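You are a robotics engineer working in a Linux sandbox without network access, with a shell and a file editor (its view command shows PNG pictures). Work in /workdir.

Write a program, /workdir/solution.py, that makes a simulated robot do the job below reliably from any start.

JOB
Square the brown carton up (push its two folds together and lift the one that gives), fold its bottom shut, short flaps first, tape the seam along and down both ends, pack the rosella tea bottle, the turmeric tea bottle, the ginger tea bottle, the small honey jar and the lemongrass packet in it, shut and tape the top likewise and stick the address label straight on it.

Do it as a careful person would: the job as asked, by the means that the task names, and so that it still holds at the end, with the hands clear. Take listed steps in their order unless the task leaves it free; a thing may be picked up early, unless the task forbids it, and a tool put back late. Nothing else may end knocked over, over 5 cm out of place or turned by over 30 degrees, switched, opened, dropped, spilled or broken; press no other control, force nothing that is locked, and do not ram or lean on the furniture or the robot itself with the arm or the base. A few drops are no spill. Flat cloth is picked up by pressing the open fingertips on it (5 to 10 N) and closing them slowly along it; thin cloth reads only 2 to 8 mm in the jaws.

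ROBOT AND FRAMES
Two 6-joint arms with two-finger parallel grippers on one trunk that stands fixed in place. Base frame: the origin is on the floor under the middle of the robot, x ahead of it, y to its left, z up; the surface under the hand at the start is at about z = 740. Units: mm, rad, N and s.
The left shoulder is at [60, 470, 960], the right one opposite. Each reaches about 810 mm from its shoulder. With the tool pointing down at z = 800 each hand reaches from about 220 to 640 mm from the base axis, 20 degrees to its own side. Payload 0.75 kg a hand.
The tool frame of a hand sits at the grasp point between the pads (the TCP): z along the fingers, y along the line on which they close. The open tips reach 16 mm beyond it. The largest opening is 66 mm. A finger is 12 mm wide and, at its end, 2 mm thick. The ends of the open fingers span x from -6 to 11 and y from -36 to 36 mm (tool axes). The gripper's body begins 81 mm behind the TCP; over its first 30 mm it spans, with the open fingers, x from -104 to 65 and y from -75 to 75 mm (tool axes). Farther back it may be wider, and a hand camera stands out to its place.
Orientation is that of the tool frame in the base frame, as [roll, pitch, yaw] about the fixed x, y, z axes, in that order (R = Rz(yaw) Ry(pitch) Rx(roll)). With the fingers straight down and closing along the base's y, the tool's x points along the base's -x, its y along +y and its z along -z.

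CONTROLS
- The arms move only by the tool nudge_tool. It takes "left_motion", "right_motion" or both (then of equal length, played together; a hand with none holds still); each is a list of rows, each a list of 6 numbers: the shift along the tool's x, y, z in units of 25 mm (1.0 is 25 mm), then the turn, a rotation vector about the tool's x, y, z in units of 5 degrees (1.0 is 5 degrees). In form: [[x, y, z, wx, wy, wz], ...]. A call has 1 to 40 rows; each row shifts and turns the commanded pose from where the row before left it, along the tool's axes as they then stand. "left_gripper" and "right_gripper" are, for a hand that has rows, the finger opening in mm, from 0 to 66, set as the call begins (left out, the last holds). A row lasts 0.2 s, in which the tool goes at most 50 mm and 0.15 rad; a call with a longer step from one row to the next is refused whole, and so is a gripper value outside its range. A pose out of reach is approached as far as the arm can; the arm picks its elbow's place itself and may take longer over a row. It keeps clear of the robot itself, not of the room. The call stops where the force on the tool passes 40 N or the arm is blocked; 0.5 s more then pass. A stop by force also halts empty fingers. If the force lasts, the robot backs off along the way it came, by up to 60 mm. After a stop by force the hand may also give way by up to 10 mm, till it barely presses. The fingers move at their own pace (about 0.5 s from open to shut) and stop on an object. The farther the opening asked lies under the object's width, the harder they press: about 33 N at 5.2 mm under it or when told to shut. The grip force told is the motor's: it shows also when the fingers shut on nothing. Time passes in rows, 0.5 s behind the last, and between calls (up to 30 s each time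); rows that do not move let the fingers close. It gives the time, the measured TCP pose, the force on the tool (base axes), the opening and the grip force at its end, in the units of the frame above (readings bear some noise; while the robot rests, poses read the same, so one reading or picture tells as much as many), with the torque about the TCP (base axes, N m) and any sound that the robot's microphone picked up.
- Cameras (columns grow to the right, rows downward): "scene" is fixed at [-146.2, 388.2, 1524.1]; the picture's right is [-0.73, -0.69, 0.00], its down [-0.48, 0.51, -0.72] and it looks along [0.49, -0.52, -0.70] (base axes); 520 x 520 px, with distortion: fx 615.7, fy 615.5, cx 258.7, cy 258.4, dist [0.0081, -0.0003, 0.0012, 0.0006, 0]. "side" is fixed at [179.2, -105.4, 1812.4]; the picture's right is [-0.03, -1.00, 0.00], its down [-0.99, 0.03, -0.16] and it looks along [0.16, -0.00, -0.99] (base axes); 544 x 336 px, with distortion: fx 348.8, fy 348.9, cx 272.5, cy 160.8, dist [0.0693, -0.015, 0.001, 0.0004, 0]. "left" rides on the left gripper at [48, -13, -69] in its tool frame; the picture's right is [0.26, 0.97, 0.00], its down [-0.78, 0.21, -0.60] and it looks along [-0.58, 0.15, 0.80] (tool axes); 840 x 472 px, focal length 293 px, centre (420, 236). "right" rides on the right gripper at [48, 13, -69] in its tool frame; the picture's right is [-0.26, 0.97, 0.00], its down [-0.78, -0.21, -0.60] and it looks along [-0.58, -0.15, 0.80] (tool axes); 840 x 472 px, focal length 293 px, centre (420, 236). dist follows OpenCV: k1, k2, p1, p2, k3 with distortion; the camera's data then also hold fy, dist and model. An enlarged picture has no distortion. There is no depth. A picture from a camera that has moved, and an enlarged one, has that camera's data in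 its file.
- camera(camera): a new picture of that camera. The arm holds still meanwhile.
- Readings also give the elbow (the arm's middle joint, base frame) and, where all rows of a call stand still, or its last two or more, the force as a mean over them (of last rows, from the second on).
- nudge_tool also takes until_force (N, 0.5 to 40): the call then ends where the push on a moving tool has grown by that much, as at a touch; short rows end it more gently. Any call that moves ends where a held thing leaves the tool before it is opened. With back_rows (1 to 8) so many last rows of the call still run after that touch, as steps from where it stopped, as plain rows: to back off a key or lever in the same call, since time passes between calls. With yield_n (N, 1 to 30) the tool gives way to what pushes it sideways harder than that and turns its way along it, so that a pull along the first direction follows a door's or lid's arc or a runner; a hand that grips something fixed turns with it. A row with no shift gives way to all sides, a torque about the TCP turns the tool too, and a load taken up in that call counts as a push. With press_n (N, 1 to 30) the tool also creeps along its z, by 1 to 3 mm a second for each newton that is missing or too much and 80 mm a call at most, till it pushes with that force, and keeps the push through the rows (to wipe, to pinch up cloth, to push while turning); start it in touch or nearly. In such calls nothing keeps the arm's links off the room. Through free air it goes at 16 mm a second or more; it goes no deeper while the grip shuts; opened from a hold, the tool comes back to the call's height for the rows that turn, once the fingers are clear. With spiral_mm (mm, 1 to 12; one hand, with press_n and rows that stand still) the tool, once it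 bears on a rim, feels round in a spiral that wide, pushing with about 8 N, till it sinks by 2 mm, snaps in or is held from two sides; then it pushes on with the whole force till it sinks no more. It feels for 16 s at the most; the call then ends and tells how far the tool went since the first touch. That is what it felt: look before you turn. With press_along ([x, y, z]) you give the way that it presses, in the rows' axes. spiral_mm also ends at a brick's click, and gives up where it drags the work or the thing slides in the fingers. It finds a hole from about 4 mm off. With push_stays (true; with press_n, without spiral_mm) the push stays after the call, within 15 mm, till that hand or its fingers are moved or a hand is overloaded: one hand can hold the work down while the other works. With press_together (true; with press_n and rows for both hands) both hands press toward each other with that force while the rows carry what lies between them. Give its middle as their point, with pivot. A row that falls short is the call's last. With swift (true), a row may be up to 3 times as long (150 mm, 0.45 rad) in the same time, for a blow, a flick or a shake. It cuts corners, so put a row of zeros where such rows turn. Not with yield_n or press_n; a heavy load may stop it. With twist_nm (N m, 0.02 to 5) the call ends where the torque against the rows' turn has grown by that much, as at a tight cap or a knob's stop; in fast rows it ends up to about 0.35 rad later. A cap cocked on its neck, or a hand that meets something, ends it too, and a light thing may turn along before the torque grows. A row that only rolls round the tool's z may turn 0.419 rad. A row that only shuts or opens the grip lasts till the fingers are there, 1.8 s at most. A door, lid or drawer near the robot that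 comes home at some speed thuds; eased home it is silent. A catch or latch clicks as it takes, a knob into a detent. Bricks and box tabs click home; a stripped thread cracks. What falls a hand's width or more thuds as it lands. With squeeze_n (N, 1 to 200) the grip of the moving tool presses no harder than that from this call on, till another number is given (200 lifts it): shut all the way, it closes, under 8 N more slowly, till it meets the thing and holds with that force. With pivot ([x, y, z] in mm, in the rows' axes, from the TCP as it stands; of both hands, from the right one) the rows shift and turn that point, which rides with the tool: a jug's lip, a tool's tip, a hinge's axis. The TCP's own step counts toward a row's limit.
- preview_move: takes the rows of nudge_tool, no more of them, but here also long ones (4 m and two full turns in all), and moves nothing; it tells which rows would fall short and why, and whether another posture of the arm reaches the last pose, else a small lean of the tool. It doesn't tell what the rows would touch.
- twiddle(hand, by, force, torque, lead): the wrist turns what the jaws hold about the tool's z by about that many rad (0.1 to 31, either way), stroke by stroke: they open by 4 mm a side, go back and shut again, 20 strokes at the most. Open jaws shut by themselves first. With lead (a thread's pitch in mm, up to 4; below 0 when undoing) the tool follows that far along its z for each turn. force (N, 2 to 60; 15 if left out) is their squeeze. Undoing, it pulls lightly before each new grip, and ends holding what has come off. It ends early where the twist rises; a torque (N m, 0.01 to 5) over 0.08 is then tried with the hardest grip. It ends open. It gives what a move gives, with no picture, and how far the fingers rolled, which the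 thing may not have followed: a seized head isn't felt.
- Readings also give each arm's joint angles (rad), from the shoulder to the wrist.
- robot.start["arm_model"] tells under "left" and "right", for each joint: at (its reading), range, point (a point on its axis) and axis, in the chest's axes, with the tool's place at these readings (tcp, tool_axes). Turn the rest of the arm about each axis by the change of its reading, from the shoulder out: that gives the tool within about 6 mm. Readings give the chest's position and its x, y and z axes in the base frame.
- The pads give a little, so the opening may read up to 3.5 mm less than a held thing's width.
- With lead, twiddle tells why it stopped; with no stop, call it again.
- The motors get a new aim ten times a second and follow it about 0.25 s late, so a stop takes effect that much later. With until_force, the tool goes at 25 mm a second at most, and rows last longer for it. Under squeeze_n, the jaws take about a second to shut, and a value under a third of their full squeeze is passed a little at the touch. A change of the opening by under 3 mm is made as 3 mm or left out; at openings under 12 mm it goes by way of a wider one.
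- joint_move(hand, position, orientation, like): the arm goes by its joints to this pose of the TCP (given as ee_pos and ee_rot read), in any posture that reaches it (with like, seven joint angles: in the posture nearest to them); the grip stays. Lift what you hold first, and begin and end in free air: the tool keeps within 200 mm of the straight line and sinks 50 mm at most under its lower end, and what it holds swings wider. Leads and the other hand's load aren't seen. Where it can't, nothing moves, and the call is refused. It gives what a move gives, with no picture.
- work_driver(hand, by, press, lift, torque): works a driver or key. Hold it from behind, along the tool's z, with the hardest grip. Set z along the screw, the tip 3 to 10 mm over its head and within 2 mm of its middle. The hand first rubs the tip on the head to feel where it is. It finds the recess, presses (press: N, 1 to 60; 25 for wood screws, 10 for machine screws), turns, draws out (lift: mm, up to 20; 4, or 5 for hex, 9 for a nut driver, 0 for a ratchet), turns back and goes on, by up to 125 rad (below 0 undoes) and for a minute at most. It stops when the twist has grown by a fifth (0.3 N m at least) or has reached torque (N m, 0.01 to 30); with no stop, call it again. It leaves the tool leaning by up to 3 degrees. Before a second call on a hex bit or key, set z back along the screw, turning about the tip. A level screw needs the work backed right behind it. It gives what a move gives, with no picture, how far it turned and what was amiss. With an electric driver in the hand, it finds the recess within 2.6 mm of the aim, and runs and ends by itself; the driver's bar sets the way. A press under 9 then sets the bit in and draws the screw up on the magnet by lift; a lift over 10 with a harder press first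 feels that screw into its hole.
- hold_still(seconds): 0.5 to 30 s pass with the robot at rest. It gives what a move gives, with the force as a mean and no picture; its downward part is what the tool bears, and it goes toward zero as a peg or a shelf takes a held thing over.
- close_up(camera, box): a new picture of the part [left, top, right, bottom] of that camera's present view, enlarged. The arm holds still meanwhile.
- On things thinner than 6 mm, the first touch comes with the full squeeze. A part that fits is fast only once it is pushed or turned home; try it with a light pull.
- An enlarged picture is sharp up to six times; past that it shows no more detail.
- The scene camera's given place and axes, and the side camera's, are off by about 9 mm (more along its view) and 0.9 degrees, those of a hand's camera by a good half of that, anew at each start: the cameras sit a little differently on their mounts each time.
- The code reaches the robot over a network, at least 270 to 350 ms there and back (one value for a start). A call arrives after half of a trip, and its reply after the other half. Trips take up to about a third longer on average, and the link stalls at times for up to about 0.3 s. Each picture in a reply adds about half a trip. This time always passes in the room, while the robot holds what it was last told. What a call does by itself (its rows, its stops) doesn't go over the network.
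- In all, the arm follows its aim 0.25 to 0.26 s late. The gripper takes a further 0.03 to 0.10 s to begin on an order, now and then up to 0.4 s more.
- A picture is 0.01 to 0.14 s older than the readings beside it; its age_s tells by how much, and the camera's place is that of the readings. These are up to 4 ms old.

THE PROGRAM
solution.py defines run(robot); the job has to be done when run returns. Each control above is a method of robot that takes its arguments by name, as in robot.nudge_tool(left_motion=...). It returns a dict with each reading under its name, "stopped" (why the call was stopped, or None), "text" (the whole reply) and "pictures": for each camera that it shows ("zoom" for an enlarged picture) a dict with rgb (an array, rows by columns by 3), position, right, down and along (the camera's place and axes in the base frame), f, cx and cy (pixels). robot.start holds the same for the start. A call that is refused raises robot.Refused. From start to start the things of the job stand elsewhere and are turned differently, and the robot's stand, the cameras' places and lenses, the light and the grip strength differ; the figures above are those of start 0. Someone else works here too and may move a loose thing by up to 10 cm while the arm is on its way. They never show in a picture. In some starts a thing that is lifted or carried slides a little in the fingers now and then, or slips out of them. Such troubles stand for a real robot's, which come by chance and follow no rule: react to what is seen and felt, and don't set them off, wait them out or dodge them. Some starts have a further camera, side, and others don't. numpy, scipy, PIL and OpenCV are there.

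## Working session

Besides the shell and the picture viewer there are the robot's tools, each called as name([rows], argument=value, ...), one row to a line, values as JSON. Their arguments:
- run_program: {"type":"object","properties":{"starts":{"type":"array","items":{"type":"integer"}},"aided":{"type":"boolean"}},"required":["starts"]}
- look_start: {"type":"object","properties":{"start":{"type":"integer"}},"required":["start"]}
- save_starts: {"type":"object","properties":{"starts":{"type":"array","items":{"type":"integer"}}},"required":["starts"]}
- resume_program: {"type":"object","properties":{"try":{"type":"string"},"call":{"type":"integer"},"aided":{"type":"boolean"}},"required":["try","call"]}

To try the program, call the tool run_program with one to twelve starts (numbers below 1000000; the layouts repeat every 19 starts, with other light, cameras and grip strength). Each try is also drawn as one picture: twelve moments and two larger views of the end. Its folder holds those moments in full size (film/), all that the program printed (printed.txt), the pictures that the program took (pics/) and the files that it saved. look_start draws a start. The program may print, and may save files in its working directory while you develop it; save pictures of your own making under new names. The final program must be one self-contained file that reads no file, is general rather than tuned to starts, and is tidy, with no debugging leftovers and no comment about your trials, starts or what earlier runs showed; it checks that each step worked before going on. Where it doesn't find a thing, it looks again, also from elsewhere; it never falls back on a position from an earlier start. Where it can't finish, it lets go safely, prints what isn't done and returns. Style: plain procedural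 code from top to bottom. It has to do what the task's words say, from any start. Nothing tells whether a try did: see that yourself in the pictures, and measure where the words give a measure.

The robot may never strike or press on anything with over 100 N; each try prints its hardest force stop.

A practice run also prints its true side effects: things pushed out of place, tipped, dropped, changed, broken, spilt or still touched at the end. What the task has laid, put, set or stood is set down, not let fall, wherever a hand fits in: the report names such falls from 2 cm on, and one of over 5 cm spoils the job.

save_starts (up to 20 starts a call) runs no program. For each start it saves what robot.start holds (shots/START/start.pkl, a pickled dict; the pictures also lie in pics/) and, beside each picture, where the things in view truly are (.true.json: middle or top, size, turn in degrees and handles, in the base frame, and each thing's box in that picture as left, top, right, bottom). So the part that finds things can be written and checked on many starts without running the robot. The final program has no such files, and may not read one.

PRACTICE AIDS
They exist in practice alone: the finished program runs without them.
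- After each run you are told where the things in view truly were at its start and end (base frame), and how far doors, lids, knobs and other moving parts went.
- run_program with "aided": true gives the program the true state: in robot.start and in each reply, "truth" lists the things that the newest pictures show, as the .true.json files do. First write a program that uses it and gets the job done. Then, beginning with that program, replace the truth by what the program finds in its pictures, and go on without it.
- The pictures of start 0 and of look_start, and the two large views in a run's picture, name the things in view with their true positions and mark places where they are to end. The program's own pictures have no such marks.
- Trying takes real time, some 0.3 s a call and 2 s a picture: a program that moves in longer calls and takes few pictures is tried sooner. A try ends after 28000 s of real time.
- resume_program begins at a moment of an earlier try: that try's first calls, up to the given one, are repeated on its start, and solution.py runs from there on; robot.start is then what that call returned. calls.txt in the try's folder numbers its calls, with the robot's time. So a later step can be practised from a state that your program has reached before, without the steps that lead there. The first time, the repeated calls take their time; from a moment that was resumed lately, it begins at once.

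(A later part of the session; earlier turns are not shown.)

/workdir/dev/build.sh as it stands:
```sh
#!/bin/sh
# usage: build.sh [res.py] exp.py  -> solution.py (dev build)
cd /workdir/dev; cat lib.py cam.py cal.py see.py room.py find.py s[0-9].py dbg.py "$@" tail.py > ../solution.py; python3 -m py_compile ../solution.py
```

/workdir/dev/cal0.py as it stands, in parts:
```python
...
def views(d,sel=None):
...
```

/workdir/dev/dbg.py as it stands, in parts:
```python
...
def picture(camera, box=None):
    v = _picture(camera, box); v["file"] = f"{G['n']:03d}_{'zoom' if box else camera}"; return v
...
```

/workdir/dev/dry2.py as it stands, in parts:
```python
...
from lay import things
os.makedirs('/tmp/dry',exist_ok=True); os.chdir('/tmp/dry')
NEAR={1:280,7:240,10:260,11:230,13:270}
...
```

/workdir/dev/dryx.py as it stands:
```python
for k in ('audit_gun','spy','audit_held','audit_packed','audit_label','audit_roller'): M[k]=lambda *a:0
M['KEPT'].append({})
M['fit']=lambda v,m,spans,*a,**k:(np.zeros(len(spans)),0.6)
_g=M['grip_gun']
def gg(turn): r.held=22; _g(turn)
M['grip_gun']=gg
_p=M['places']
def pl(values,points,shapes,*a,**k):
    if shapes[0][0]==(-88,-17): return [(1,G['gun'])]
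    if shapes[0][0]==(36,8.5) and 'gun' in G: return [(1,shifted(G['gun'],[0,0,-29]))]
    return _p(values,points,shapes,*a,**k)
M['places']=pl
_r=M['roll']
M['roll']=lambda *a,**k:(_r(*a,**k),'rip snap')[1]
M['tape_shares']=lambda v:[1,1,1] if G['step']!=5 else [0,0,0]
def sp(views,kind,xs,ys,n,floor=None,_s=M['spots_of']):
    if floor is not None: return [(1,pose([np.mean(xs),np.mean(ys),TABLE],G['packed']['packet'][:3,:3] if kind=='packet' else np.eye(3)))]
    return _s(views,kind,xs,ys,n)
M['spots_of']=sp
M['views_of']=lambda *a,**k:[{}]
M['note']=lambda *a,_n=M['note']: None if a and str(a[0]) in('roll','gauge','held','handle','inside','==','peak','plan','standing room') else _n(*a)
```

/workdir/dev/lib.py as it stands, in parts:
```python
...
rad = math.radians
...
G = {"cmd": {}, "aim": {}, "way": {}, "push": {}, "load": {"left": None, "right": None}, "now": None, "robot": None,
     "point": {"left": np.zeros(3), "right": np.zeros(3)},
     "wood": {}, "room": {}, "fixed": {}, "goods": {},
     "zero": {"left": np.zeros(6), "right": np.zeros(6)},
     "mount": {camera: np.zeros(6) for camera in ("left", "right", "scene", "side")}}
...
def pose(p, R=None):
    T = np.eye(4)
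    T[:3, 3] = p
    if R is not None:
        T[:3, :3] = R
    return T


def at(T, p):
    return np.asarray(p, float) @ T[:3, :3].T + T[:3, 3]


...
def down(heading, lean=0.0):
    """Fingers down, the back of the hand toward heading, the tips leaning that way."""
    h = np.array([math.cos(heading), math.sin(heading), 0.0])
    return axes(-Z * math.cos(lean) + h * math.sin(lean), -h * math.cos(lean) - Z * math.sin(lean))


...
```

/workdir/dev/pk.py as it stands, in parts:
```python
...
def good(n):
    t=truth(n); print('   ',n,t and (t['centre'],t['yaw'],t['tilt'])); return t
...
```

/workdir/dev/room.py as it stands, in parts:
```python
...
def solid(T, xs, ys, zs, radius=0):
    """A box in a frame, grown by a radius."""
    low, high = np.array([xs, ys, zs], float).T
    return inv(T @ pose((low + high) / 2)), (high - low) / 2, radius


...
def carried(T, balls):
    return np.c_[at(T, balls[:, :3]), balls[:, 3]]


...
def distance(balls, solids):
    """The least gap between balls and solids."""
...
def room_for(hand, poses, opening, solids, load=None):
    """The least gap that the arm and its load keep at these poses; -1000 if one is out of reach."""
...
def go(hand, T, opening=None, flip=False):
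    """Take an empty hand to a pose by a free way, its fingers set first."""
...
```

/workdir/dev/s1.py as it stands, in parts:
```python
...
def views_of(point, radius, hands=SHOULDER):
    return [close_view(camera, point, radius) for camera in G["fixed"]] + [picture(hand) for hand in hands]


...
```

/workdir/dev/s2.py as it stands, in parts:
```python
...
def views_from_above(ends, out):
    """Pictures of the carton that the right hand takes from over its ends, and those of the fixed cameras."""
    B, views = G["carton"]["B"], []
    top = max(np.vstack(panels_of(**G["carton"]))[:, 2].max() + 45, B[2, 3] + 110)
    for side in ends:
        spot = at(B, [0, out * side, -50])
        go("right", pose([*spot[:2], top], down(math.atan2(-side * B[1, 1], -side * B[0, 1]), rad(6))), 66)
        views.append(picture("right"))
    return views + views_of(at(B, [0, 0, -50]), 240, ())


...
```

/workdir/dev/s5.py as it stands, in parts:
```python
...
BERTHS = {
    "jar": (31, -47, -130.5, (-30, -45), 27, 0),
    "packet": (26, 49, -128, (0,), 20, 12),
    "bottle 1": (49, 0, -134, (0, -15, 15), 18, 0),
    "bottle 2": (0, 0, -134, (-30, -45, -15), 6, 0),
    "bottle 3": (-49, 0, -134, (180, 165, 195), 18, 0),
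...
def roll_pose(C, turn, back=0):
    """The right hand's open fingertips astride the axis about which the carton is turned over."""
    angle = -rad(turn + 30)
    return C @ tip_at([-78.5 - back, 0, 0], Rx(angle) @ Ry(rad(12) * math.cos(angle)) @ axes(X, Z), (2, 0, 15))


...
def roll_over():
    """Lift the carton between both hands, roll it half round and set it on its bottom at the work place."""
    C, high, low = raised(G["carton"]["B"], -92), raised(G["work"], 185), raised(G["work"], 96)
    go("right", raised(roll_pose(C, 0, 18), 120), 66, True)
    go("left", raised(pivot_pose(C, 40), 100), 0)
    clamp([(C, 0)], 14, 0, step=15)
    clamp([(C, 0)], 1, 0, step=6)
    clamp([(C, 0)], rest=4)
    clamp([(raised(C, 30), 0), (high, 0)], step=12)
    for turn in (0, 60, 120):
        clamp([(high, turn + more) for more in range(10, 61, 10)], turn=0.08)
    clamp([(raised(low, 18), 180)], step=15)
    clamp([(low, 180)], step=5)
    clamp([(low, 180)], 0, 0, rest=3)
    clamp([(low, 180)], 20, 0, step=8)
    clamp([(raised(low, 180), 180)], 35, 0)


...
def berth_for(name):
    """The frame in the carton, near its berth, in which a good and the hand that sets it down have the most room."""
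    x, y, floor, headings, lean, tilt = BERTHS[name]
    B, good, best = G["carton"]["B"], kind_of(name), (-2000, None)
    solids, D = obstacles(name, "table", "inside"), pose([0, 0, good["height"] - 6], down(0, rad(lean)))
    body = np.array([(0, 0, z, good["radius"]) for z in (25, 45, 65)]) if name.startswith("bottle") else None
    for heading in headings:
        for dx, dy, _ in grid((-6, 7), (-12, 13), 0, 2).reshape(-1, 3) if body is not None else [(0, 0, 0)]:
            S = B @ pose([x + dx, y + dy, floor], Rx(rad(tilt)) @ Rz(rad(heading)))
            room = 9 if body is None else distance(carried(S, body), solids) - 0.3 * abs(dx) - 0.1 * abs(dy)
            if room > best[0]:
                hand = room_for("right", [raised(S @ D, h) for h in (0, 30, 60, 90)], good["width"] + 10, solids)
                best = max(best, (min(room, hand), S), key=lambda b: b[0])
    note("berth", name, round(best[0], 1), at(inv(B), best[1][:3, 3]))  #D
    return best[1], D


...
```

```bash
cd /workdir/dev && sed -i 's/angle = -rad(turn + 30)/angle = -rad(turn + 40)/; s/raised(roll_pose(C, 0, 18), 120)/raised(roll_pose(C, 0, 18), 80)/' s5.py && ./build.sh e0.py && time ./dry2.py 0
```

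```text
The carton is packed, taped and labelled.
## 0 cpu 23
transfer jar (338,15,-98) -> (260,90,-98) lift 30 lean 0
transfer bottle 2 (262,-6,-8) -> (260,315,-8) lift 90 lean 0
berth jar 9 [ 31.  -47. -130.5]
pack jar (260,90,70)
berth packet 8.4 [ 26.  49. -128.]
transfer packet (336,215,102) -> (320,80,45) lift 90 lean 0
berth packet 8.4 [ 26.  49. -128.]
pack packet (320,80,45)
berth bottle 1 5.4 [ 49.  0. -134.]
transfer bottle 1 (433,181,-143) -> (320,65,-53) lift 90 lean 0
berth bottle 1 5.4 [ 49.  0. -134.]
pack bottle 1 (320,65,49)
berth bottle 2 9.5 [ -6.  -6. -134.]
transfer bottle 2 (250,204,-158) -> (320,50,112) lift 30 lean 0
berth bottle 2 9.5 [ -6.  -6. -134.]
pack bottle 2 (320,50,48)
berth bottle 3 6.1 [ -49.  12. -134.]
transfer bottle 3 (260,315,-8) -> (320,65,82) lift 90 lean 0
berth bottle 3 6.1 [ -49.  12. -134.]
pack bottle 3 (320,65,49)
END 672 1746
real	0m23.671s
user	0m23.592s
sys	0m0.082s
```

```bash
cd /workdir/dev && python3 - <<'E'
s=open('s5.py').read()
s=s.replace('''    body = np.array([(0, 0, z, good["radius"]) for z in (25, 45, 65)]) if name.startswith("bottle") else None
''','''    body = np.array([(0, 0, z, good["radius"]) for z in (25, 45, 65)]) if name.startswith("bottle") else None
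    later = [solid(B @ pose(BERTHS[n][:3]), (0, 0), (0, 0), (0, 90), 20) for n in G["goods"] if n != name]
''').replace('distance(carried(S, body), solids) - 0.3','distance(carried(S, body), solids + later) - 0.3')
open('s5.py','w').write(s)
s=open('dry2.py').read()
s=s.replace("os.makedirs('/tmp/dry',exist_ok=True); os.chdir('/tmp/dry')","os.makedirs('/tmp/dry'+sys.argv[1],exist_ok=True); os.chdir('/tmp/dry'+sys.argv[1])")
open('dry2.py','w').write(s)
s=open('dryx.py').read()
s=s.replace("'standing room')","'standing room','berth','pack')")
open('dryx.py','w').write(s)
E
./build.sh e0.py && (./dry2.py 1 2 3 4 5 6 7 8 9 > /tmp/d1.txt 2>&1 & ./dry2.py 10 11 12 13 14 15 16 17 18 > /tmp/d2.txt 2>&1; wait); cat /tmp/d1.txt /tmp/d2.txt | grep -v "^transfer\|is packed" | cut -c1-260; grep -c ^transfer /tmp/d1.txt /tmp/d2.txt
```

```text
## 1 cpu 13
FAILED the right hand cannot reach [ 533. -220. 1057.] None
CRASH ['views = look_at_carton(15, 30, out=160)', 'views, believed = views_from_above(ends, out), dict(G["carton"])', 'go("right", pose([*spot[:2], top], down(math.atan2(-side * B[1, 1], -side * B[0, 1]), rad(6))), 66)', 'raise Trouble(f"the {hand} hand cannot
END 254 657
## 2 cpu 32
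END 721 1868
## 3 cpu 27
END 670 1746
## 4 cpu 24
END 686 1793
## 5 cpu 22
END 709 1844
## 6 cpu 21
END 673 1749
## 7 cpu 28
END 679 1781
## 8 cpu 29
END 710 1849
## 9 cpu 25
END 688 1788
## 10 cpu 14
FAILED the right hand cannot reach [ 513. -220. 1057.] None
CRASH ['views = look_at_carton(15, 30, out=160)', 'views, believed = views_from_above(ends, out), dict(G["carton"])', 'go("right", pose([*spot[:2], top], down(math.atan2(-side * B[1, 1], -side * B[0, 1]), rad(6))), 66)', 'raise Trouble(f"the {hand} hand cannot
END 272 704
## 11 cpu 26
END 687 1788
## 12 cpu 27
END 675 1768
## 13 cpu 19
FAILED the right hand cannot reach [ 523. -220. 1057.] None
CRASH ['views = look_at_carton(15, 30, out=160)', 'views, believed = views_from_above(ends, out), dict(G["carton"])', 'go("right", pose([*spot[:2], top], down(math.atan2(-side * B[1, 1], -side * B[0, 1]), rad(6))), 66)', 'raise Trouble(f"the {hand} hand cannot
END 271 704
## 14 cpu 22
END 674 1759
## 15 cpu 22
END 708 1849
## 16 cpu 25
END 675 1756
## 17 cpu 25
END 671 1770
## 18 cpu 27
END 689 1800
/tmp/d1.txt:59
/tmp/d2.txt:52
```

```bash
cd /workdir/dev && python3 - <<'E'
s=open('s2.py').read()
old=s[s.index('    for side in ends:\n        spot'):s.index('        views.append(picture("right"))\n    return views + views_of(at(B, [0, 0, -50])')]
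new='''    for side in ends:
        heading = math.atan2(-side * B[1, 1], -side * B[0, 1])
        poses = [pose([*at(B, [0, (out - k * 4) * side, 0])[:2], top], down(heading, rad(6 - k * 2))) for k in range(12)]
        go("right", next((T for T in poses if room_for("right", [T], 66, G["room"]["board"]) > 20), poses[-1]), 66)
'''
open('s2.py','w').write(s.replace(old,new))
E
./build.sh e0.py && (./dry2.py 1 10 > /tmp/d1.txt 2>&1 & ./dry2.py 13 > /tmp/d2.txt 2>&1; wait); cat /tmp/d1.txt /tmp/d2.txt | grep -v "^transfer\|is packed" | cut -c1-260
```

```text
## 1 cpu 25
END 692 1811
## 10 cpu 26
END 725 1895
## 13 cpu 29
END 706 1845
```

run_program(starts=[14,3,7,12], aided=true)

```text
start 14: the program ran to its end; ended at 445 s after 212 calls; force stops 2, the hardest at 50 N; side effects: order carton back bottom is still touched; picture: runs/070_start14/film.png
truly, at the start (base frame, mm): brown carton middle [363.0, -75.0, 742.0], turned -90.0 degrees; rosella tea bottle middle [421.0, 278.0, 795.0], turned 113.0 degrees; brown carton inside top [303.0, -75.0, 818.0], turned -90.0 degrees; turmeric tea bottle middle [247.0, 180.0, 795.0], turned -92.0 degrees; ginger tea bottle middle [251.0, 255.0, 795.0], turned -106.0 degrees; small honey jar middle [316.0, 140.0, 772.0], turned 88.0 degrees; lemongrass packet middle [334.0, 259.0, 770.0], turned 87.0 degrees; address label middle [478.0, 175.0, 815.0], turned -90.0 degrees; brown carton left wall middle [363.0, -40.0, 748.0], turned to 2.0 degrees (shut 90.0, open 0.0); brown carton left bottom flap middle [263.0, -40.0, 748.0], turned to 0.0 degrees (shut 90.0, open 0.0); brown carton front bottom flap middle [259.0, -75.0, 742.0], turned to 0.0 degrees (shut 90.0, open 0.0); brown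 carton left top flap middle [463.0, -40.0, 748.0], turned to 0.0 degrees (shut 90.0, open 0.0); brown carton front top flap middle [467.0, -75.0, 742.0], turned to 0.0 degrees (shut 90.0, open 0.0); brown carton back wall middle [363.0, -225.0, 751.0], turned to 178.0 degrees (shut 90.0, open 0.0); brown carton back bottom flap middle [259.0, -225.0, 751.0], turned to 0.0 degrees (shut 90.0, open 0.0); brown carton back top flap middle [467.0, -225.0, 751.0], turned to 0.0 degrees (shut 90.0, open 0.0)
truly, at the end (base frame, mm): brown carton middle [332.0, -205.0, 746.0], turned -92.0 degrees; rosella tea bottle middle [421.0, 278.0, 795.0], turned 113.0 degrees; brown carton inside top [277.0, -204.0, 827.0], turned -92.0 degrees; turmeric tea bottle middle [247.0, 180.0, 795.0], turned -92.0 degrees; ginger tea bottle middle [251.0, 255.0, 795.0], turned -106.0 degrees; small honey jar middle [364.0, 150.0, 772.0], turned 88.0 degrees; lemongrass packet middle [334.0, 259.0, 770.0], turned 87.0 degrees; address label middle [478.0, 175.0, 815.0], turned -90.0 degrees; brown carton back bottom flap middle [238.0, -223.0, 912.0], turned to -11.6 degrees (shut 90.0, open 0.0); brown carton left bottom flap middle [240.0, -101.0, 829.0], turned to 0.0 degrees (shut 90.0, open 0.0); brown carton right bottom flap middle [233.0, -324.0, 828.0], turned to -0.0 degrees (shut 90.0, open 0.0); brown carton back wall middle [340.0, -226.0, 898.0], turned to 97.9 degrees (shut 90.0, open 0.0); brown carton right wall middle [332.0, -328.0, 822.0], turned to 82.1 degrees (shut 90.0, open 0.0); brown carton left wall middle [340.0, -104.0, 823.0], turned to 82.1 degrees (shut 90.0, open 0.0); brown carton front bottom flap middle [228.0, -202.0, 753.0], turned to 0.6 degrees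 (shut 90.0, open 0.0); brown carton back top flap middle [444.0, -229.0, 892.0], turned to 0.1 degrees (shut 90.0, open 0.0)
truly, parts that move: brown carton left wall turns from 90 (shut) to 0 (open) degrees: 2 at the start, 2 to 135 on the way, 82.1 at the end; brown carton left bottom flap turns from 90 (shut) to 0 (open) degrees: 0 at the start, 0 to 0 on the way, 0 at the end; brown carton front bottom flap turns from 90 (shut) to 0 (open) degrees: 0 at the start, 0 to 0.6 on the way, 0.6 at the end; brown carton left top flap turns from 90 (shut) to 0 (open) degrees: 0 at the start, 0 to 0 on the way, 0 at the end; brown carton front top flap turns from 90 (shut) to 0 (open) degrees: 0 at the start, 0 to 0 on the way, 0 at the end; brown carton back wall turns from 90 (shut) to 0 (open) degrees: 178 at the start, 45 to 178 on the way, 97.9 at the end; brown carton back bottom flap turns from 90 (shut) to 0 (open) degrees: 0 at the start, -12.3 to 3.3 on the way, -11.6 at the end; brown carton back top flap turns from 90 (shut) to 0 (open) degrees: 0 at the start, 0 to 0.1 on the way, 0.1 at the end

start 3: the program ran to its end; ended at 400 s after 185 calls; force stops 0; side effects: order carton back bottom is still touched; picture: runs/070_start3/film.png
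truly, at the start (base frame, mm): brown carton middle [349.0, -175.0, 742.0], turned -75.0 degrees; rosella tea bottle middle [310.0, 1.0, 795.0], turned 140.0 degrees; brown carton inside top [291.0, -190.0, 818.0], turned -75.0 degrees; turmeric tea bottle middle [402.0, 162.0, 795.0], turned 49.0 degrees; ginger tea bottle middle [344.0, 283.0, 795.0], turned -18.0 degrees; small honey jar middle [407.0, 50.0, 772.0], turned -82.0 degrees; lemongrass packet middle [466.0, 251.0, 770.0], turned 174.0 degrees; address label middle [572.0, 131.0, 815.0], turned -82.0 degrees; brown carton left wall middle [340.0, -141.0, 748.0], turned to 2.0 degrees (shut 90.0, open 0.0); brown carton left top flap middle [436.0, -114.0, 748.0], turned to 0.0 degrees (shut 90.0, open 0.0); brown carton front top flap middle [449.0, -147.0, 742.0], turned to 0.0 degrees (shut 90.0, open 0.0); brown carton back wall middle [389.0, -319.0, 751.0], turned to 178.0 degrees (shut 90.0, open 0.0); brown carton left bottom flap middle [243.0, -167.0, 748.0], turned to 0.0 degrees (shut 90.0, open 0.0); brown carton front bottom flap middle [249.0, -202.0, 742.0], turned to 0.0 degrees (shut 90.0, open 0.0); brown carton back top flap middle [489.0, -292.0, 751.0], turned to 0.0 degrees (shut 90.0, open 0.0); brown carton back bottom flap middle [288.0, -347.0, 751.0], turned to 0.0 degrees (shut 90.0, open 0.0)
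truly, at the end (base frame, mm): brown carton middle [397.0, -185.0, 807.0], turned -113.0 degrees; rosella tea bottle middle [294.0, 102.0, 795.0], turned 129.0 degrees; brown carton inside top [348.0, -197.0, 891.0], turned -113.0 degrees; turmeric tea bottle middle [402.0, 162.0, 795.0], turned 49.0 degrees; ginger tea bottle middle [344.0, 283.0, 795.0], turned -18.0 degrees; small honey jar middle [407.0, 50.0, 772.0], turned -82.0 degrees; lemongrass packet middle [466.0, 251.0, 770.0], turned 174.0 degrees; address label middle [572.0, 131.0, 815.0], turned -82.0 degrees; brown carton back bottom flap middle [307.0, -230.0, 964.0], turned to -1.2 degrees (shut 90.0, open 0.0); brown carton right bottom flap middle [266.0, -289.0, 857.0], turned to -0.0 degrees (shut 90.0, open 0.0); brown carton left bottom flap middle [349.0, -96.0, 934.0], turned to 0.0 degrees (shut 90.0, open 0.0); brown carton right wall middle [358.0, -320.0, 835.0], turned to 82.5 degrees (shut 90.0, open 0.0); brown carton back wall middle [403.0, -262.0, 940.0], turned to 97.5 degrees (shut 90.0, open 0.0); brown carton front bottom flap middle [301.0, -153.0, 830.0], turned to 0.2 degrees (shut 90.0, open 0.0); brown carton left wall middle [441.0, -127.0, 912.0], turned to 82.5 degrees (shut 90.0, open 0.0); brown carton right top flap middle [451.0, -351.0, 813.0], turned to -0.0 degrees (shut 90.0, open 0.0)
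truly, parts that move: brown carton left wall turns from 90 (shut) to 0 (open) degrees: 2 at the start, 2 to 135 on the way, 82.5 at the end; brown carton left top flap turns from 90 (shut) to 0 (open) degrees: 0 at the start, 0 to 0 on the way, 0 at the end; brown carton front top flap turns from 90 (shut) to 0 (open) degrees: 0 at the start, 0 to 0 on the way, 0 at the end; brown carton back wall turns from 90 (shut) to 0 (open) degrees: 178 at the start, 45 to 178 on the way, 97.5 at the end; brown carton left bottom flap turns from 90 (shut) to 0 (open) degrees: 0 at the start, 0 to 0 on the way, 0 at the end; brown carton front bottom flap turns from 90 (shut) to 0 (open) degrees: 0 at the start, 0 to 0.2 on the way, 0.2 at the end; brown carton back top flap turns from 90 (shut) to 0 (open) degrees: 0 at the start, 0 to 0.1 on the way, 0.1 at the end; brown carton back bottom flap turns from 90 (shut) to 0 (open) degrees: 0 at the start, -1.4 to 1.9 on the way, -1.2 at the end

start 7: the program ran to its end; ended at 488 s after 226 calls; force stops 0; side effects: order carton back bottom is still touched; order carton right bottom is still touched; picture: runs/070_start7/film.png
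truly, at the start (base frame, mm): brown carton middle [435.0, -127.0, 742.0], turned -52.0 degrees; rosella tea bottle middle [343.0, 58.0, 795.0], turned -72.0 degrees; brown carton inside top [388.0, -163.0, 818.0], turned -52.0 degrees; turmeric tea bottle middle [323.0, 186.0, 795.0], turned -159.0 degrees; ginger tea bottle middle [353.0, 306.0, 795.0], turned 105.0 degrees; small honey jar middle [450.0, 105.0, 772.0], turned -12.0 degrees; lemongrass packet middle [451.0, 286.0, 770.0], turned -63.0 degrees; address label middle [611.0, 149.0, 815.0], turned -107.0 degrees; brown carton left bottom flap middle [335.0, -160.0, 748.0], turned to 0.0 degrees (shut 90.0, open 0.0); brown carton left wall middle [414.0, -99.0, 748.0], turned to 2.0 degrees (shut 90.0, open 0.0); brown carton front bottom flap middle [353.0, -190.0, 742.0], turned to 0.0 degrees (shut 90.0, open 0.0); brown carton left top flap middle [493.0, -37.0, 748.0], turned to 0.0 degrees (shut 90.0, open 0.0); brown carton front top flap middle [517.0, -63.0, 742.0], turned to 0.0 degrees (shut 90.0, open 0.0); brown carton back bottom flap middle [446.0, -309.0, 751.0], turned to 0.0 degrees (shut 90.0, open 0.0); brown carton back wall middle [528.0, -245.0, 751.0], turned to 178.0 degrees (shut 90.0, open 0.0); label feeder middle [636.0, 141.0, 777.0], turned -107.0 degrees
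truly, at the end (base frame, mm): brown carton middle [413.0, -169.0, 798.0], turned -108.0 degrees; rosella tea bottle middle [491.0, 187.0, 795.0], turned -70.0 degrees; brown carton inside top [367.0, -178.0, 883.0], turned -108.0 degrees; turmeric tea bottle middle [323.0, 186.0, 795.0], turned -159.0 degrees; ginger tea bottle middle [353.0, 306.0, 795.0], turned 105.0 degrees; small honey jar middle [450.0, 105.0, 772.0], turned -12.0 degrees; lemongrass packet middle [451.0, 286.0, 770.0], turned -63.0 degrees; address label middle [611.0, 149.0, 815.0], turned -107.0 degrees; brown carton back bottom flap middle [328.0, -215.0, 959.0], turned to -4.6 degrees (shut 90.0, open 0.0); brown carton right bottom flap middle [291.0, -283.0, 857.0], turned to -0.9 degrees (shut 90.0, open 0.0); brown carton left bottom flap middle [358.0, -77.0, 917.0], turned to 0.0 degrees (shut 90.0, open 0.0); brown carton right wall middle [386.0, -307.0, 836.0], turned to 80.2 degrees (shut 90.0, open 0.0); brown carton back wall middle [425.0, -239.0, 934.0], turned to 99.8 degrees (shut 90.0, open 0.0); brown carton front bottom flap middle [315.0, -144.0, 821.0], turned to 0.7 degrees (shut 90.0, open 0.0); brown carton left wall middle [452.0, -102.0, 896.0], turned to 80.2 degrees (shut 90.0, open 0.0); brown carton right top flap middle [480.0, -331.0, 814.0], turned to -0.0 degrees (shut 90.0, open 0.0)
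truly, parts that move: brown carton left bottom flap turns from 90 (shut) to 0 (open) degrees: 0 at the start, 0 to 0 on the way, 0 at the end; brown carton left wall turns from 90 (shut) to 0 (open) degrees: 2 at the start, 2 to 135 on the way, 80.2 at the end; brown carton front bottom flap turns from 90 (shut) to 0 (open) degrees: 0 at the start, 0 to 0.7 on the way, 0.7 at the end; brown carton left top flap turns from 90 (shut) to 0 (open) degrees: 0 at the start, 0 to 0 on the way, 0 at the end; brown carton front top flap turns from 90 (shut) to 0 (open) degrees: 0 at the start, 0 to 0 on the way, 0 at the end; brown carton back bottom flap turns from 90 (shut) to 0 (open) degrees: 0 at the start, -4.6 to 2.7 on the way, -4.6 at the end; brown carton back wall turns from 90 (shut) to 0 (open) degrees: 178 at the start, 45 to 178 on the way, 99.8 at the end; brown carton back top flap turns from 90 (shut) to 0 (open) degrees: 0 at the start, 0 to 0 on the way, 0 at the end

start 12: the program ran to its end; ended at 497 s after 247 calls; force stops 6, the hardest at 53 N; side effects: none; picture: runs/070_start12/film.png
truly, at the start (base frame, mm): brown carton middle [363.0, -114.0, 742.0], turned -78.0 degrees; rosella tea bottle middle [412.0, 148.0, 795.0], turned -67.0 degrees; brown carton inside top [305.0, -127.0, 818.0], turned -78.0 degrees; turmeric tea bottle middle [575.0, 13.0, 795.0], turned 101.0 degrees; ginger tea bottle middle [276.0, 135.0, 795.0], turned -28.0 degrees; small honey jar middle [363.0, 49.0, 772.0], turned -85.0 degrees; lemongrass packet middle [314.0, 230.0, 770.0], turned 60.0 degrees; address label middle [562.0, 145.0, 815.0], turned -99.0 degrees; brown carton left bottom flap middle [258.0, -100.0, 748.0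], turned to 0.0 degrees (shut 90.0, open 0.0); brown carton front bottom flap middle [262.0, -136.0, 742.0], turned to 0.0 degrees (shut 90.0, open 0.0); brown carton left wall middle [356.0, -80.0, 748.0], turned to 2.0 degrees (shut 90.0, open 0.0); brown carton back bottom flap middle [292.0, -282.0, 751.0], turned to 0.0 degrees (shut 90.0, open 0.0); brown carton back wall middle [394.0, -261.0, 751.0], turned to 178.0 degrees (shut 90.0, open 0.0); brown carton left top flap middle [454.0, -59.0, 748.0], turned to 0.0 degrees (shut 90.0, open 0.0); brown carton right bottom flap middle [303.0, -316.0, 744.0], turned to -0.0 degrees (shut 90.0, open 0.0); brown carton front top flap middle [465.0, -93.0, 742.0], turned to 0.0 degrees (shut 90.0, open 0.0)
truly, at the end (base frame, mm): brown carton middle [338.0, -110.0, 742.0], turned -87.0 degrees; rosella tea bottle middle [412.0, 148.0, 795.0], turned -67.0 degrees; brown carton inside top [278.0, -113.0, 818.0], turned -87.0 degrees; turmeric tea bottle middle [575.0, 13.0, 795.0], turned 101.0 degrees; ginger tea bottle middle [276.0, 135.0, 795.0], turned -28.0 degrees; small honey jar middle [438.0, 241.0, 772.0], turned -85.0 degrees; lemongrass packet middle [314.0, 230.0, 770.0], turned 60.0 degrees; address label middle [562.0, 145.0, 815.0], turned -99.0 degrees; blue tape gun middle [510.0, -496.0, 769.0], turned 19.0 degrees; brown carton right wall middle [347.0, -295.0, 744.0], turned to 2.0 degrees (shut 90.0, open 0.0); brown carton back wall middle [345.0, -260.0, 751.0], turned to 178.0 degrees (shut 90.0, open 0.0); brown carton right top flap middle [447.0, -290.0, 744.0], turned to -0.0 degrees (shut 90.0, open 0.0); brown carton right bottom flap middle [247.0, -300.0, 744.0], turned to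 -0.0 degrees (shut 90.0, open 0.0); brown carton back top flap middle [449.0, -255.0, 751.0], turned to 0.0 degrees (shut 90.0, open 0.0); brown carton back bottom flap middle [242.0, -265.0, 751.0], turned to 0.0 degrees (shut 90.0, open 0.0); label feeder middle [588.0, 140.0, 777.0], turned -99.0 degrees
truly, parts that move: brown carton left bottom flap turns from 90 (shut) to 0 (open) degrees: 0 at the start, 0 to 0 on the way, 0 at the end; brown carton front bottom flap turns from 90 (shut) to 0 (open) degrees: 0 at the start, 0 to 0 on the way, 0 at the end; brown carton left wall turns from 90 (shut) to 0 (open) degrees: 2 at the start, 2 to 2 on the way, 2 at the end; brown carton back bottom flap turns from 90 (shut) to 0 (open) degrees: 0 at the start, 0 to 0 on the way, 0 at the end; brown carton back wall turns from 90 (shut) to 0 (open) degrees: 178 at the start, 178 to 178 on the way, 178 at the end; brown carton left top flap turns from 90 (shut) to 0 (open) degrees: 0 at the start, 0 to 0 on the way, 0 at the end; brown carton right bottom flap turns from 90 (shut) to 0 (open) degrees: -0 at the start, -0 to -0 on the way, -0 at the end; brown carton front top flap turns from 90 (shut) to 0 (open) degrees: 0 at the start, 0 to 0 on the way, 0 at the end
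```

```bash
cd /workdir/dev && ./log 70 14 | cut -c1-220; ./log 70 3 | tail -12 | cut -c1-260
```

```text
## /workdir/runs/070_start14
== 0 finding the things 0 0
calibrated 26684 {'left': array([-2. , -0.2, 0.1, 5.3, -0.5, 0.5]), 'right': array([0.1, 0.1, -0.1, 0. , -1.3, 1.9])}
gun 0.64 0.61 (378,-471,10)
label 0.87 0.55 (482,174,1)
flat [np.float32(0.83), np.float32(0.83), np.float32(0.39)] (368,-77,0)
bottle [0.84, 0.81, 0.8, 0.38, 0.35]
jar [0.69, 0.45, 0.11]
packet [0.72, 0.52, 0.51]
frame 0.3 [3.5 -2.2] resid 0.52 {'near': 190, 'left': 475, 'far': 660} gun (array([0.7, -2.2]), -0.2)
 flat off [0.1 0.6] 0.1
== 1 squaring the carton up 79 194
plan 19.5 11.5 (327,-70,-0) (337,-240,-0) 0
transfer jar (320,138,-0) -> (365,150,-0) lift 30 lean 0
last look jar 0.9 [0.2 -0.1] 0.0
took jar #85 t=216 |l [320 137 797] e=[0 -1 0] F=[3 -5 9] g=49.2
held jar [-1.8 -1.1 -0.4] 0.68
 held off: before [0.2 -0.6 0.3] after [0.5 -0.5 0.7] tilt 0 0.4 1.4
set 12 #93 t=226 |l [367 149 806] e=[-1 1 -3] F=[0 0 2] g=49.2
set -1.5 #94 t=228 |l [369 148 797] e=[0 0 2] F=[0 0 9] g=49.2
 GOODS OFF small [368. 148. 772.] tilt 0 off 4
bottle [0.89, 0.87, 0.83, 0.43, 0.39]
jar [0.7, 0.4, 0.14]
packet [0.76, 0.64, 0.57]
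dragged #109 t=254 |r [339 -201 768] e=[9 -4 3] F=[8 3 6] g=65.7
flat [np.float32(0.82), np.float32(0.82), np.float32(0.66)] (338,-72,-1)
 flat off [-0.6 0.9] -0.1
TROUBLE a move was stopped (stopped in row 6 (right hand): the force on the tool passed its limit at 45 N (the readings are from after the stop); the commanded pose is now the measured one)
flat [np.float32(0.82), np.float32(0.82), np.float32(0.63)] (338,-73,-1)
 flat off [-1.1 0.6] -0.1
TROUBLE a move was stopped (stopped in row 6 (right hand): the force on the tool passed its limit at 50 N (the readings are from after the stop); the commanded pose is now the measured one)
flat [np.float32(0.83), np.float32(0.83), np.float32(0.65)] (338,-72,-1)
 flat off [-0.8 0.8] -0.2
lifted #176 t=367 |l [338 52 757] e=[-2 0 2] F=[0 13 3] g=0.0 |r [331 -324 798] e=[-2 5 1] F=[0 -15 -4] g=0.0
 C=[337 -64 742] -90.7/0 lw=16 rw=16
30 #177 t=369 |l [339 32 771] e=[1 1 0] F=[6 8 -8] g=0.0 |r [331 -335 822] e=[0 1 0] F=[2 -14 -1] g=0.0
 C=[338 -84 749] -90.7/4 lw=29 rw=29
45 #178 t=371 |l [340 1 780] e=[3 2 3] F=[-2 18 4] g=0.0 |r [331 -348 853] e=[-1 3 2] F=[-1 -11 0] g=0.0
 C=[338 -118 754] -91.7/7 lw=46 rw=46
60 #179 t=373 |l [342 -35 777] e=[5 4 3] F=[-4 17 4] g=0.0 |r [333 -359 879] e=[0 4 1] F=[0 -7 1] g=0.0
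 C=[338 -156 754] -91.7/6 lw=60 rw=60
75 #180 t=374 |l [340 -75 775] e=[4 2 4] F=[-4 15 4] g=0.0 |r [333 -365 898] e=[-1 2 2] F=[0 -4 1] g=0.0
 C=[336 -197 754] -90.7/6 lw=76 rw=76
84 #181 t=376 |l [338 -107 766] e=[3 2 2] F=[-4 13 4] g=0.0 |r [335 -370 906] e=[1 3 2] F=[0 -3 2] g=0.0
 C=[334 -231 750] -90.7/4 lw=85 rw=85
88 #182 t=378 |r [336 -351 908] e=[2 2 2] F=[-5 -4 20] g=0.0
 C=[334 -231 750] -90.7/4 lw=93 rw=93
100 #185 t=384 |r [336 -317 906] e=[2 4 2] F=[0 -1 15] g=0.0
 C=[334 -230 742] -90.7/0 lw=102 rw=102
115 #186 t=386 |r [334 -278 892] e=[0 6 0] F=[2 3 11] g=0.0
 C=[332 -233 742] -90.7/0 lw=118 rw=118
140 #187 t=389 |r [338 -239 856] e=[5 -7 3] F=[-7 -12 24] g=0.0
 C=[337 -217 742] -90.7/0 lw=135 rw=135
115 #188 t=392 |r [331 -285 888] e=[-3 -1 -5] F=[6 3 -2] g=0.0
 C=[336 -209 742] -90.7/0 lw=108 rw=108
100 #189 t=394 |r [332 -322 903] e=[-2 -1 -1] F=[6 2 -2] g=0.0
 C=[336 -209 742] -90.7/0 lw=92 rw=92
88 #190 t=396 |r [333 -353 905] e=[-1 0 -1] F=[6 2 -2] g=0.0
 C=[336 -209 742] -90.7/0 lw=84 rw=84
carton 0.48 #204 (270,-214,-1) shear -6 flaps [0 0 0 0] | off [-1.2 1.4 0.] yaw -0.4 th 84 [0.0, 0.0, 0.0, -0.0]
== 2 standing it up 204 417
standing room 25
pinch #211 t=442 |l [207 -168 892] e=[1 0 -3] F=[0 6 4] g=15.9
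 C=[336 -209 742] -90.7/1 bb=3 lw=84 rw=84
FAILED a move was stopped (stopped in row 4 (left hand): the held thing left the tool; the commanded pose is now the measured one) None
CRASH ['mv("left", [pinch_pose(tipped(B, a), 25 - a) for a in (5, 10, 15, 20, 25)], step=8)', 'move(**{hand: goal}, **options)', 'raise Trouble(f"a move was stopped ({stopped})")', '<run_path>.Trouble: a move was stopped
END 212 445
88 #162 t=346 |r [335 -354 901] e=[0 0 -1] F=[6 3 -2] g=0.0
 C=[345 -211 742] -92.7/0 lw=84 rw=84
carton 0.51 #176 (279,-216,-2) shear -6 flaps [0 0 0 0] | off [-1.5 1.1 0.1] yaw 0.4 th 84 [0.1, 0.0, 0.0, -0.0]
== 2 standing it up 176 368
standing room 25
pinch #183 t=394 |l [216 -169 895] e=[1 0 0] F=[-1 7 4] g=14.1
 C=[345 -211 742] -92.7/0 lw=84 rw=84
tipped #185 t=400 |l [300 -174 990] e=[-7 -2 -6] F=[0 -4 -7] g=9.6
 C=[397 -184 807] -112.7/24 lw=82 rw=82
FAILED the flap is not in the jaws None
CRASH ['raise Trouble("the flap is not in the jaws")', '<run_path>.Trouble: the flap is not in the jaws'] None
END 185 400
```

```bash
cd /workdir/dev && ./log 70 7 | tail -22 | cut -c1-220; ./log 70 12 | cut -c1-220
```

```text
100 #198 t=421 |r [365 -314 906] e=[1 7 1] F=[-2 0 17] g=0.0
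 C=[369 -227 742] -89.9/0 lw=103 rw=103
115 #199 t=423 |r [360 -276 890] e=[-4 7 -4] F=[-2 0 9] g=0.0
 C=[364 -233 742] -89.9/0 lw=121 rw=121
140 #200 t=426 |r [367 -239 852] e=[3 -7 -2] F=[-7 -9 17] g=0.0
 C=[371 -209 742] -91.9/0 lw=135 rw=135
115 #201 t=429 |r [363 -284 889] e=[-1 -1 -4] F=[7 3 -3] g=0.0
 C=[371 -199 742] -91.9/0 lw=106 rw=106
100 #202 t=431 |r [365 -321 905] e=[1 0 -1] F=[8 2 -4] g=0.0
 C=[371 -199 742] -91.9/0 lw=90 rw=90
88 #203 t=432 |r [365 -351 907] e=[0 1 0] F=[7 2 -3] g=0.0
 C=[371 -199 742] -91.9/0 lw=84 rw=84
carton 0.52 #217 (305,-204,-2) shear -6 flaps [0 0 0 0] | off [-1.1 1.9 0.1] yaw 0.2 th 84 [0.0, 0.0, 0.0, -0.0]
== 2 standing it up 217 455
standing room 25
pinch #224 t=482 |l [241 -160 896] e=[0 -2 1] F=[-1 4 4] g=15.8
 C=[371 -199 742] -91.9/0 bb=3 lw=83 rw=83
tipped #226 t=488 |l [320 -163 984] e=[-12 -3 -12] F=[-2 1 -6] g=7.4
 C=[414 -174 798] -108.9/20 bb=-5 lw=80 rw=80
FAILED the flap is not in the jaws None
CRASH ['raise Trouble("the flap is not in the jaws")', '<run_path>.Trouble: the flap is not in the jaws'] None
END 226 488
## /workdir/runs/070_start12
== 0 finding the things 0 0
calibrated 19606 {'left': array([0. , -0. , 0. , -0.2, -0.4, 1.2]), 'right': array([-0.9, -0. , -0.4, 2.5, 0.7, 1.9])}
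gun 0.71 0.61 (512,-495,20)
label 0.87 0.64 (563,144,-10)
flat [np.float32(0.78), np.float32(0.78), np.float32(0.45)] (365,-114,12)
bottle [0.86, 0.85, 0.75, 0.23, 0.21]
jar [0.74, 0.52, 0.14]
packet [0.63, 0.37, 0.34]
frame 0.1 [1.1 -0.] resid 0.83 {'near': 220, 'left': 475, 'far': 715} gun (array([0.3, -1.1]), -0.6)
 flat off [0.3 -0.1] -0.4
== 1 squaring the carton up 78 196
plan 19.5 19.3 (337,-110,-0) (337,-240,-0) 0
transfer jar (364,49,-0) -> (440,240,-0) lift 135 lean 0
last look jar 0.92 [1.3 -0.9] 0.0
took jar #84 t=217 |l [364 49 795] e=[-1 0 -2] F=[-1 0 4] g=49.5
held jar [-0.5 -1.1 1.9] 0.44
 held off: before [-1.7 -0.3 0.4] after [-0.8 -0.2 -1.5] tilt 0 0.5 0.2
set 45 #91 t=232 |l [440 241 837] e=[0 0 0] F=[2 0 2] g=49.5
set 12 #92 t=234 |l [439 241 804] e=[-1 0 0] F=[1 -1 1] g=49.5
set -1.5 #93 t=236 |l [440 241 794] e=[0 0 3] F=[1 0 12] g=49.5
bottle [0.85, 0.85, 0.8, 0.42, 0.4]
jar [0.69, 0.55, 0.14]
packet [0.65, 0.48, 0.48]
dragged #108 t=262 |r [349 -240 769] e=[8 -2 4] F=[8 3 6] g=65.7
flat [np.float32(0.82), np.float32(0.43), np.float32(0.25)] (339,-110,3)
 flat off [-0.4 -0.] -0.2
TROUBLE a move was stopped (stopped in row 6 (right hand): the force on the tool passed its limit at 52 N (the readings are from after the stop); the commanded pose is now the measured one)
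flat [np.float32(0.81), np.float32(0.3), np.float32(0.5)] (340,-110,3)
 flat off [0.4 0.1] -0.3
TROUBLE a move was stopped (stopped in row 6 (right hand): the force on the tool passed its limit at 49 N (the readings are from after the stop); the commanded pose is now the measured one)
flat [np.float32(0.8), np.float32(0.43), np.float32(0.53)] (339,-110,3)
 flat off [-0.3 0.2] -0.2
TROUBLE a move was stopped (stopped in row 6 (right hand): the force on the tool passed its limit at 53 N (the readings are from after the stop); the commanded pose is now the measured one)
flat [np.float32(0.8), np.float32(0.26), np.float32(0.5)] (339,-110,3)
 flat off [-0.3 0.2] -0.2
TROUBLE a move was stopped (stopped in row 6 (right hand): the force on the tool passed its limit at 48 N (the readings are from after the stop); the commanded pose is now the measured one)
flat [np.float32(0.8), np.float32(0.36), np.float32(0.2)] (339,-110,3)
 flat off [0. 0.2] -0.1
TROUBLE a move was stopped (stopped in row 6 (right hand): the force on the tool passed its limit at 42 N (the readings are from after the stop); the commanded pose is now the measured one)
flat [np.float32(0.8), np.float32(0.35), np.float32(0.21)] (340,-110,3)
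 flat off [0.2 0.1] -0.3
TROUBLE a move was stopped (stopped in row 6 (right hand): the force on the tool passed its limit at 43 N (the readings are from after the stop); the commanded pose is now the measured one)
flat [np.float32(0.8), np.float32(0.39), np.float32(0.27)] (339,-110,3)
 flat off [-0.3 0.2] -0.2
FAILED the carton does not open None
CRASH ['raise Trouble("the carton does not open")', '<run_path>.Trouble: the carton does not open'] None
END 247 494
```

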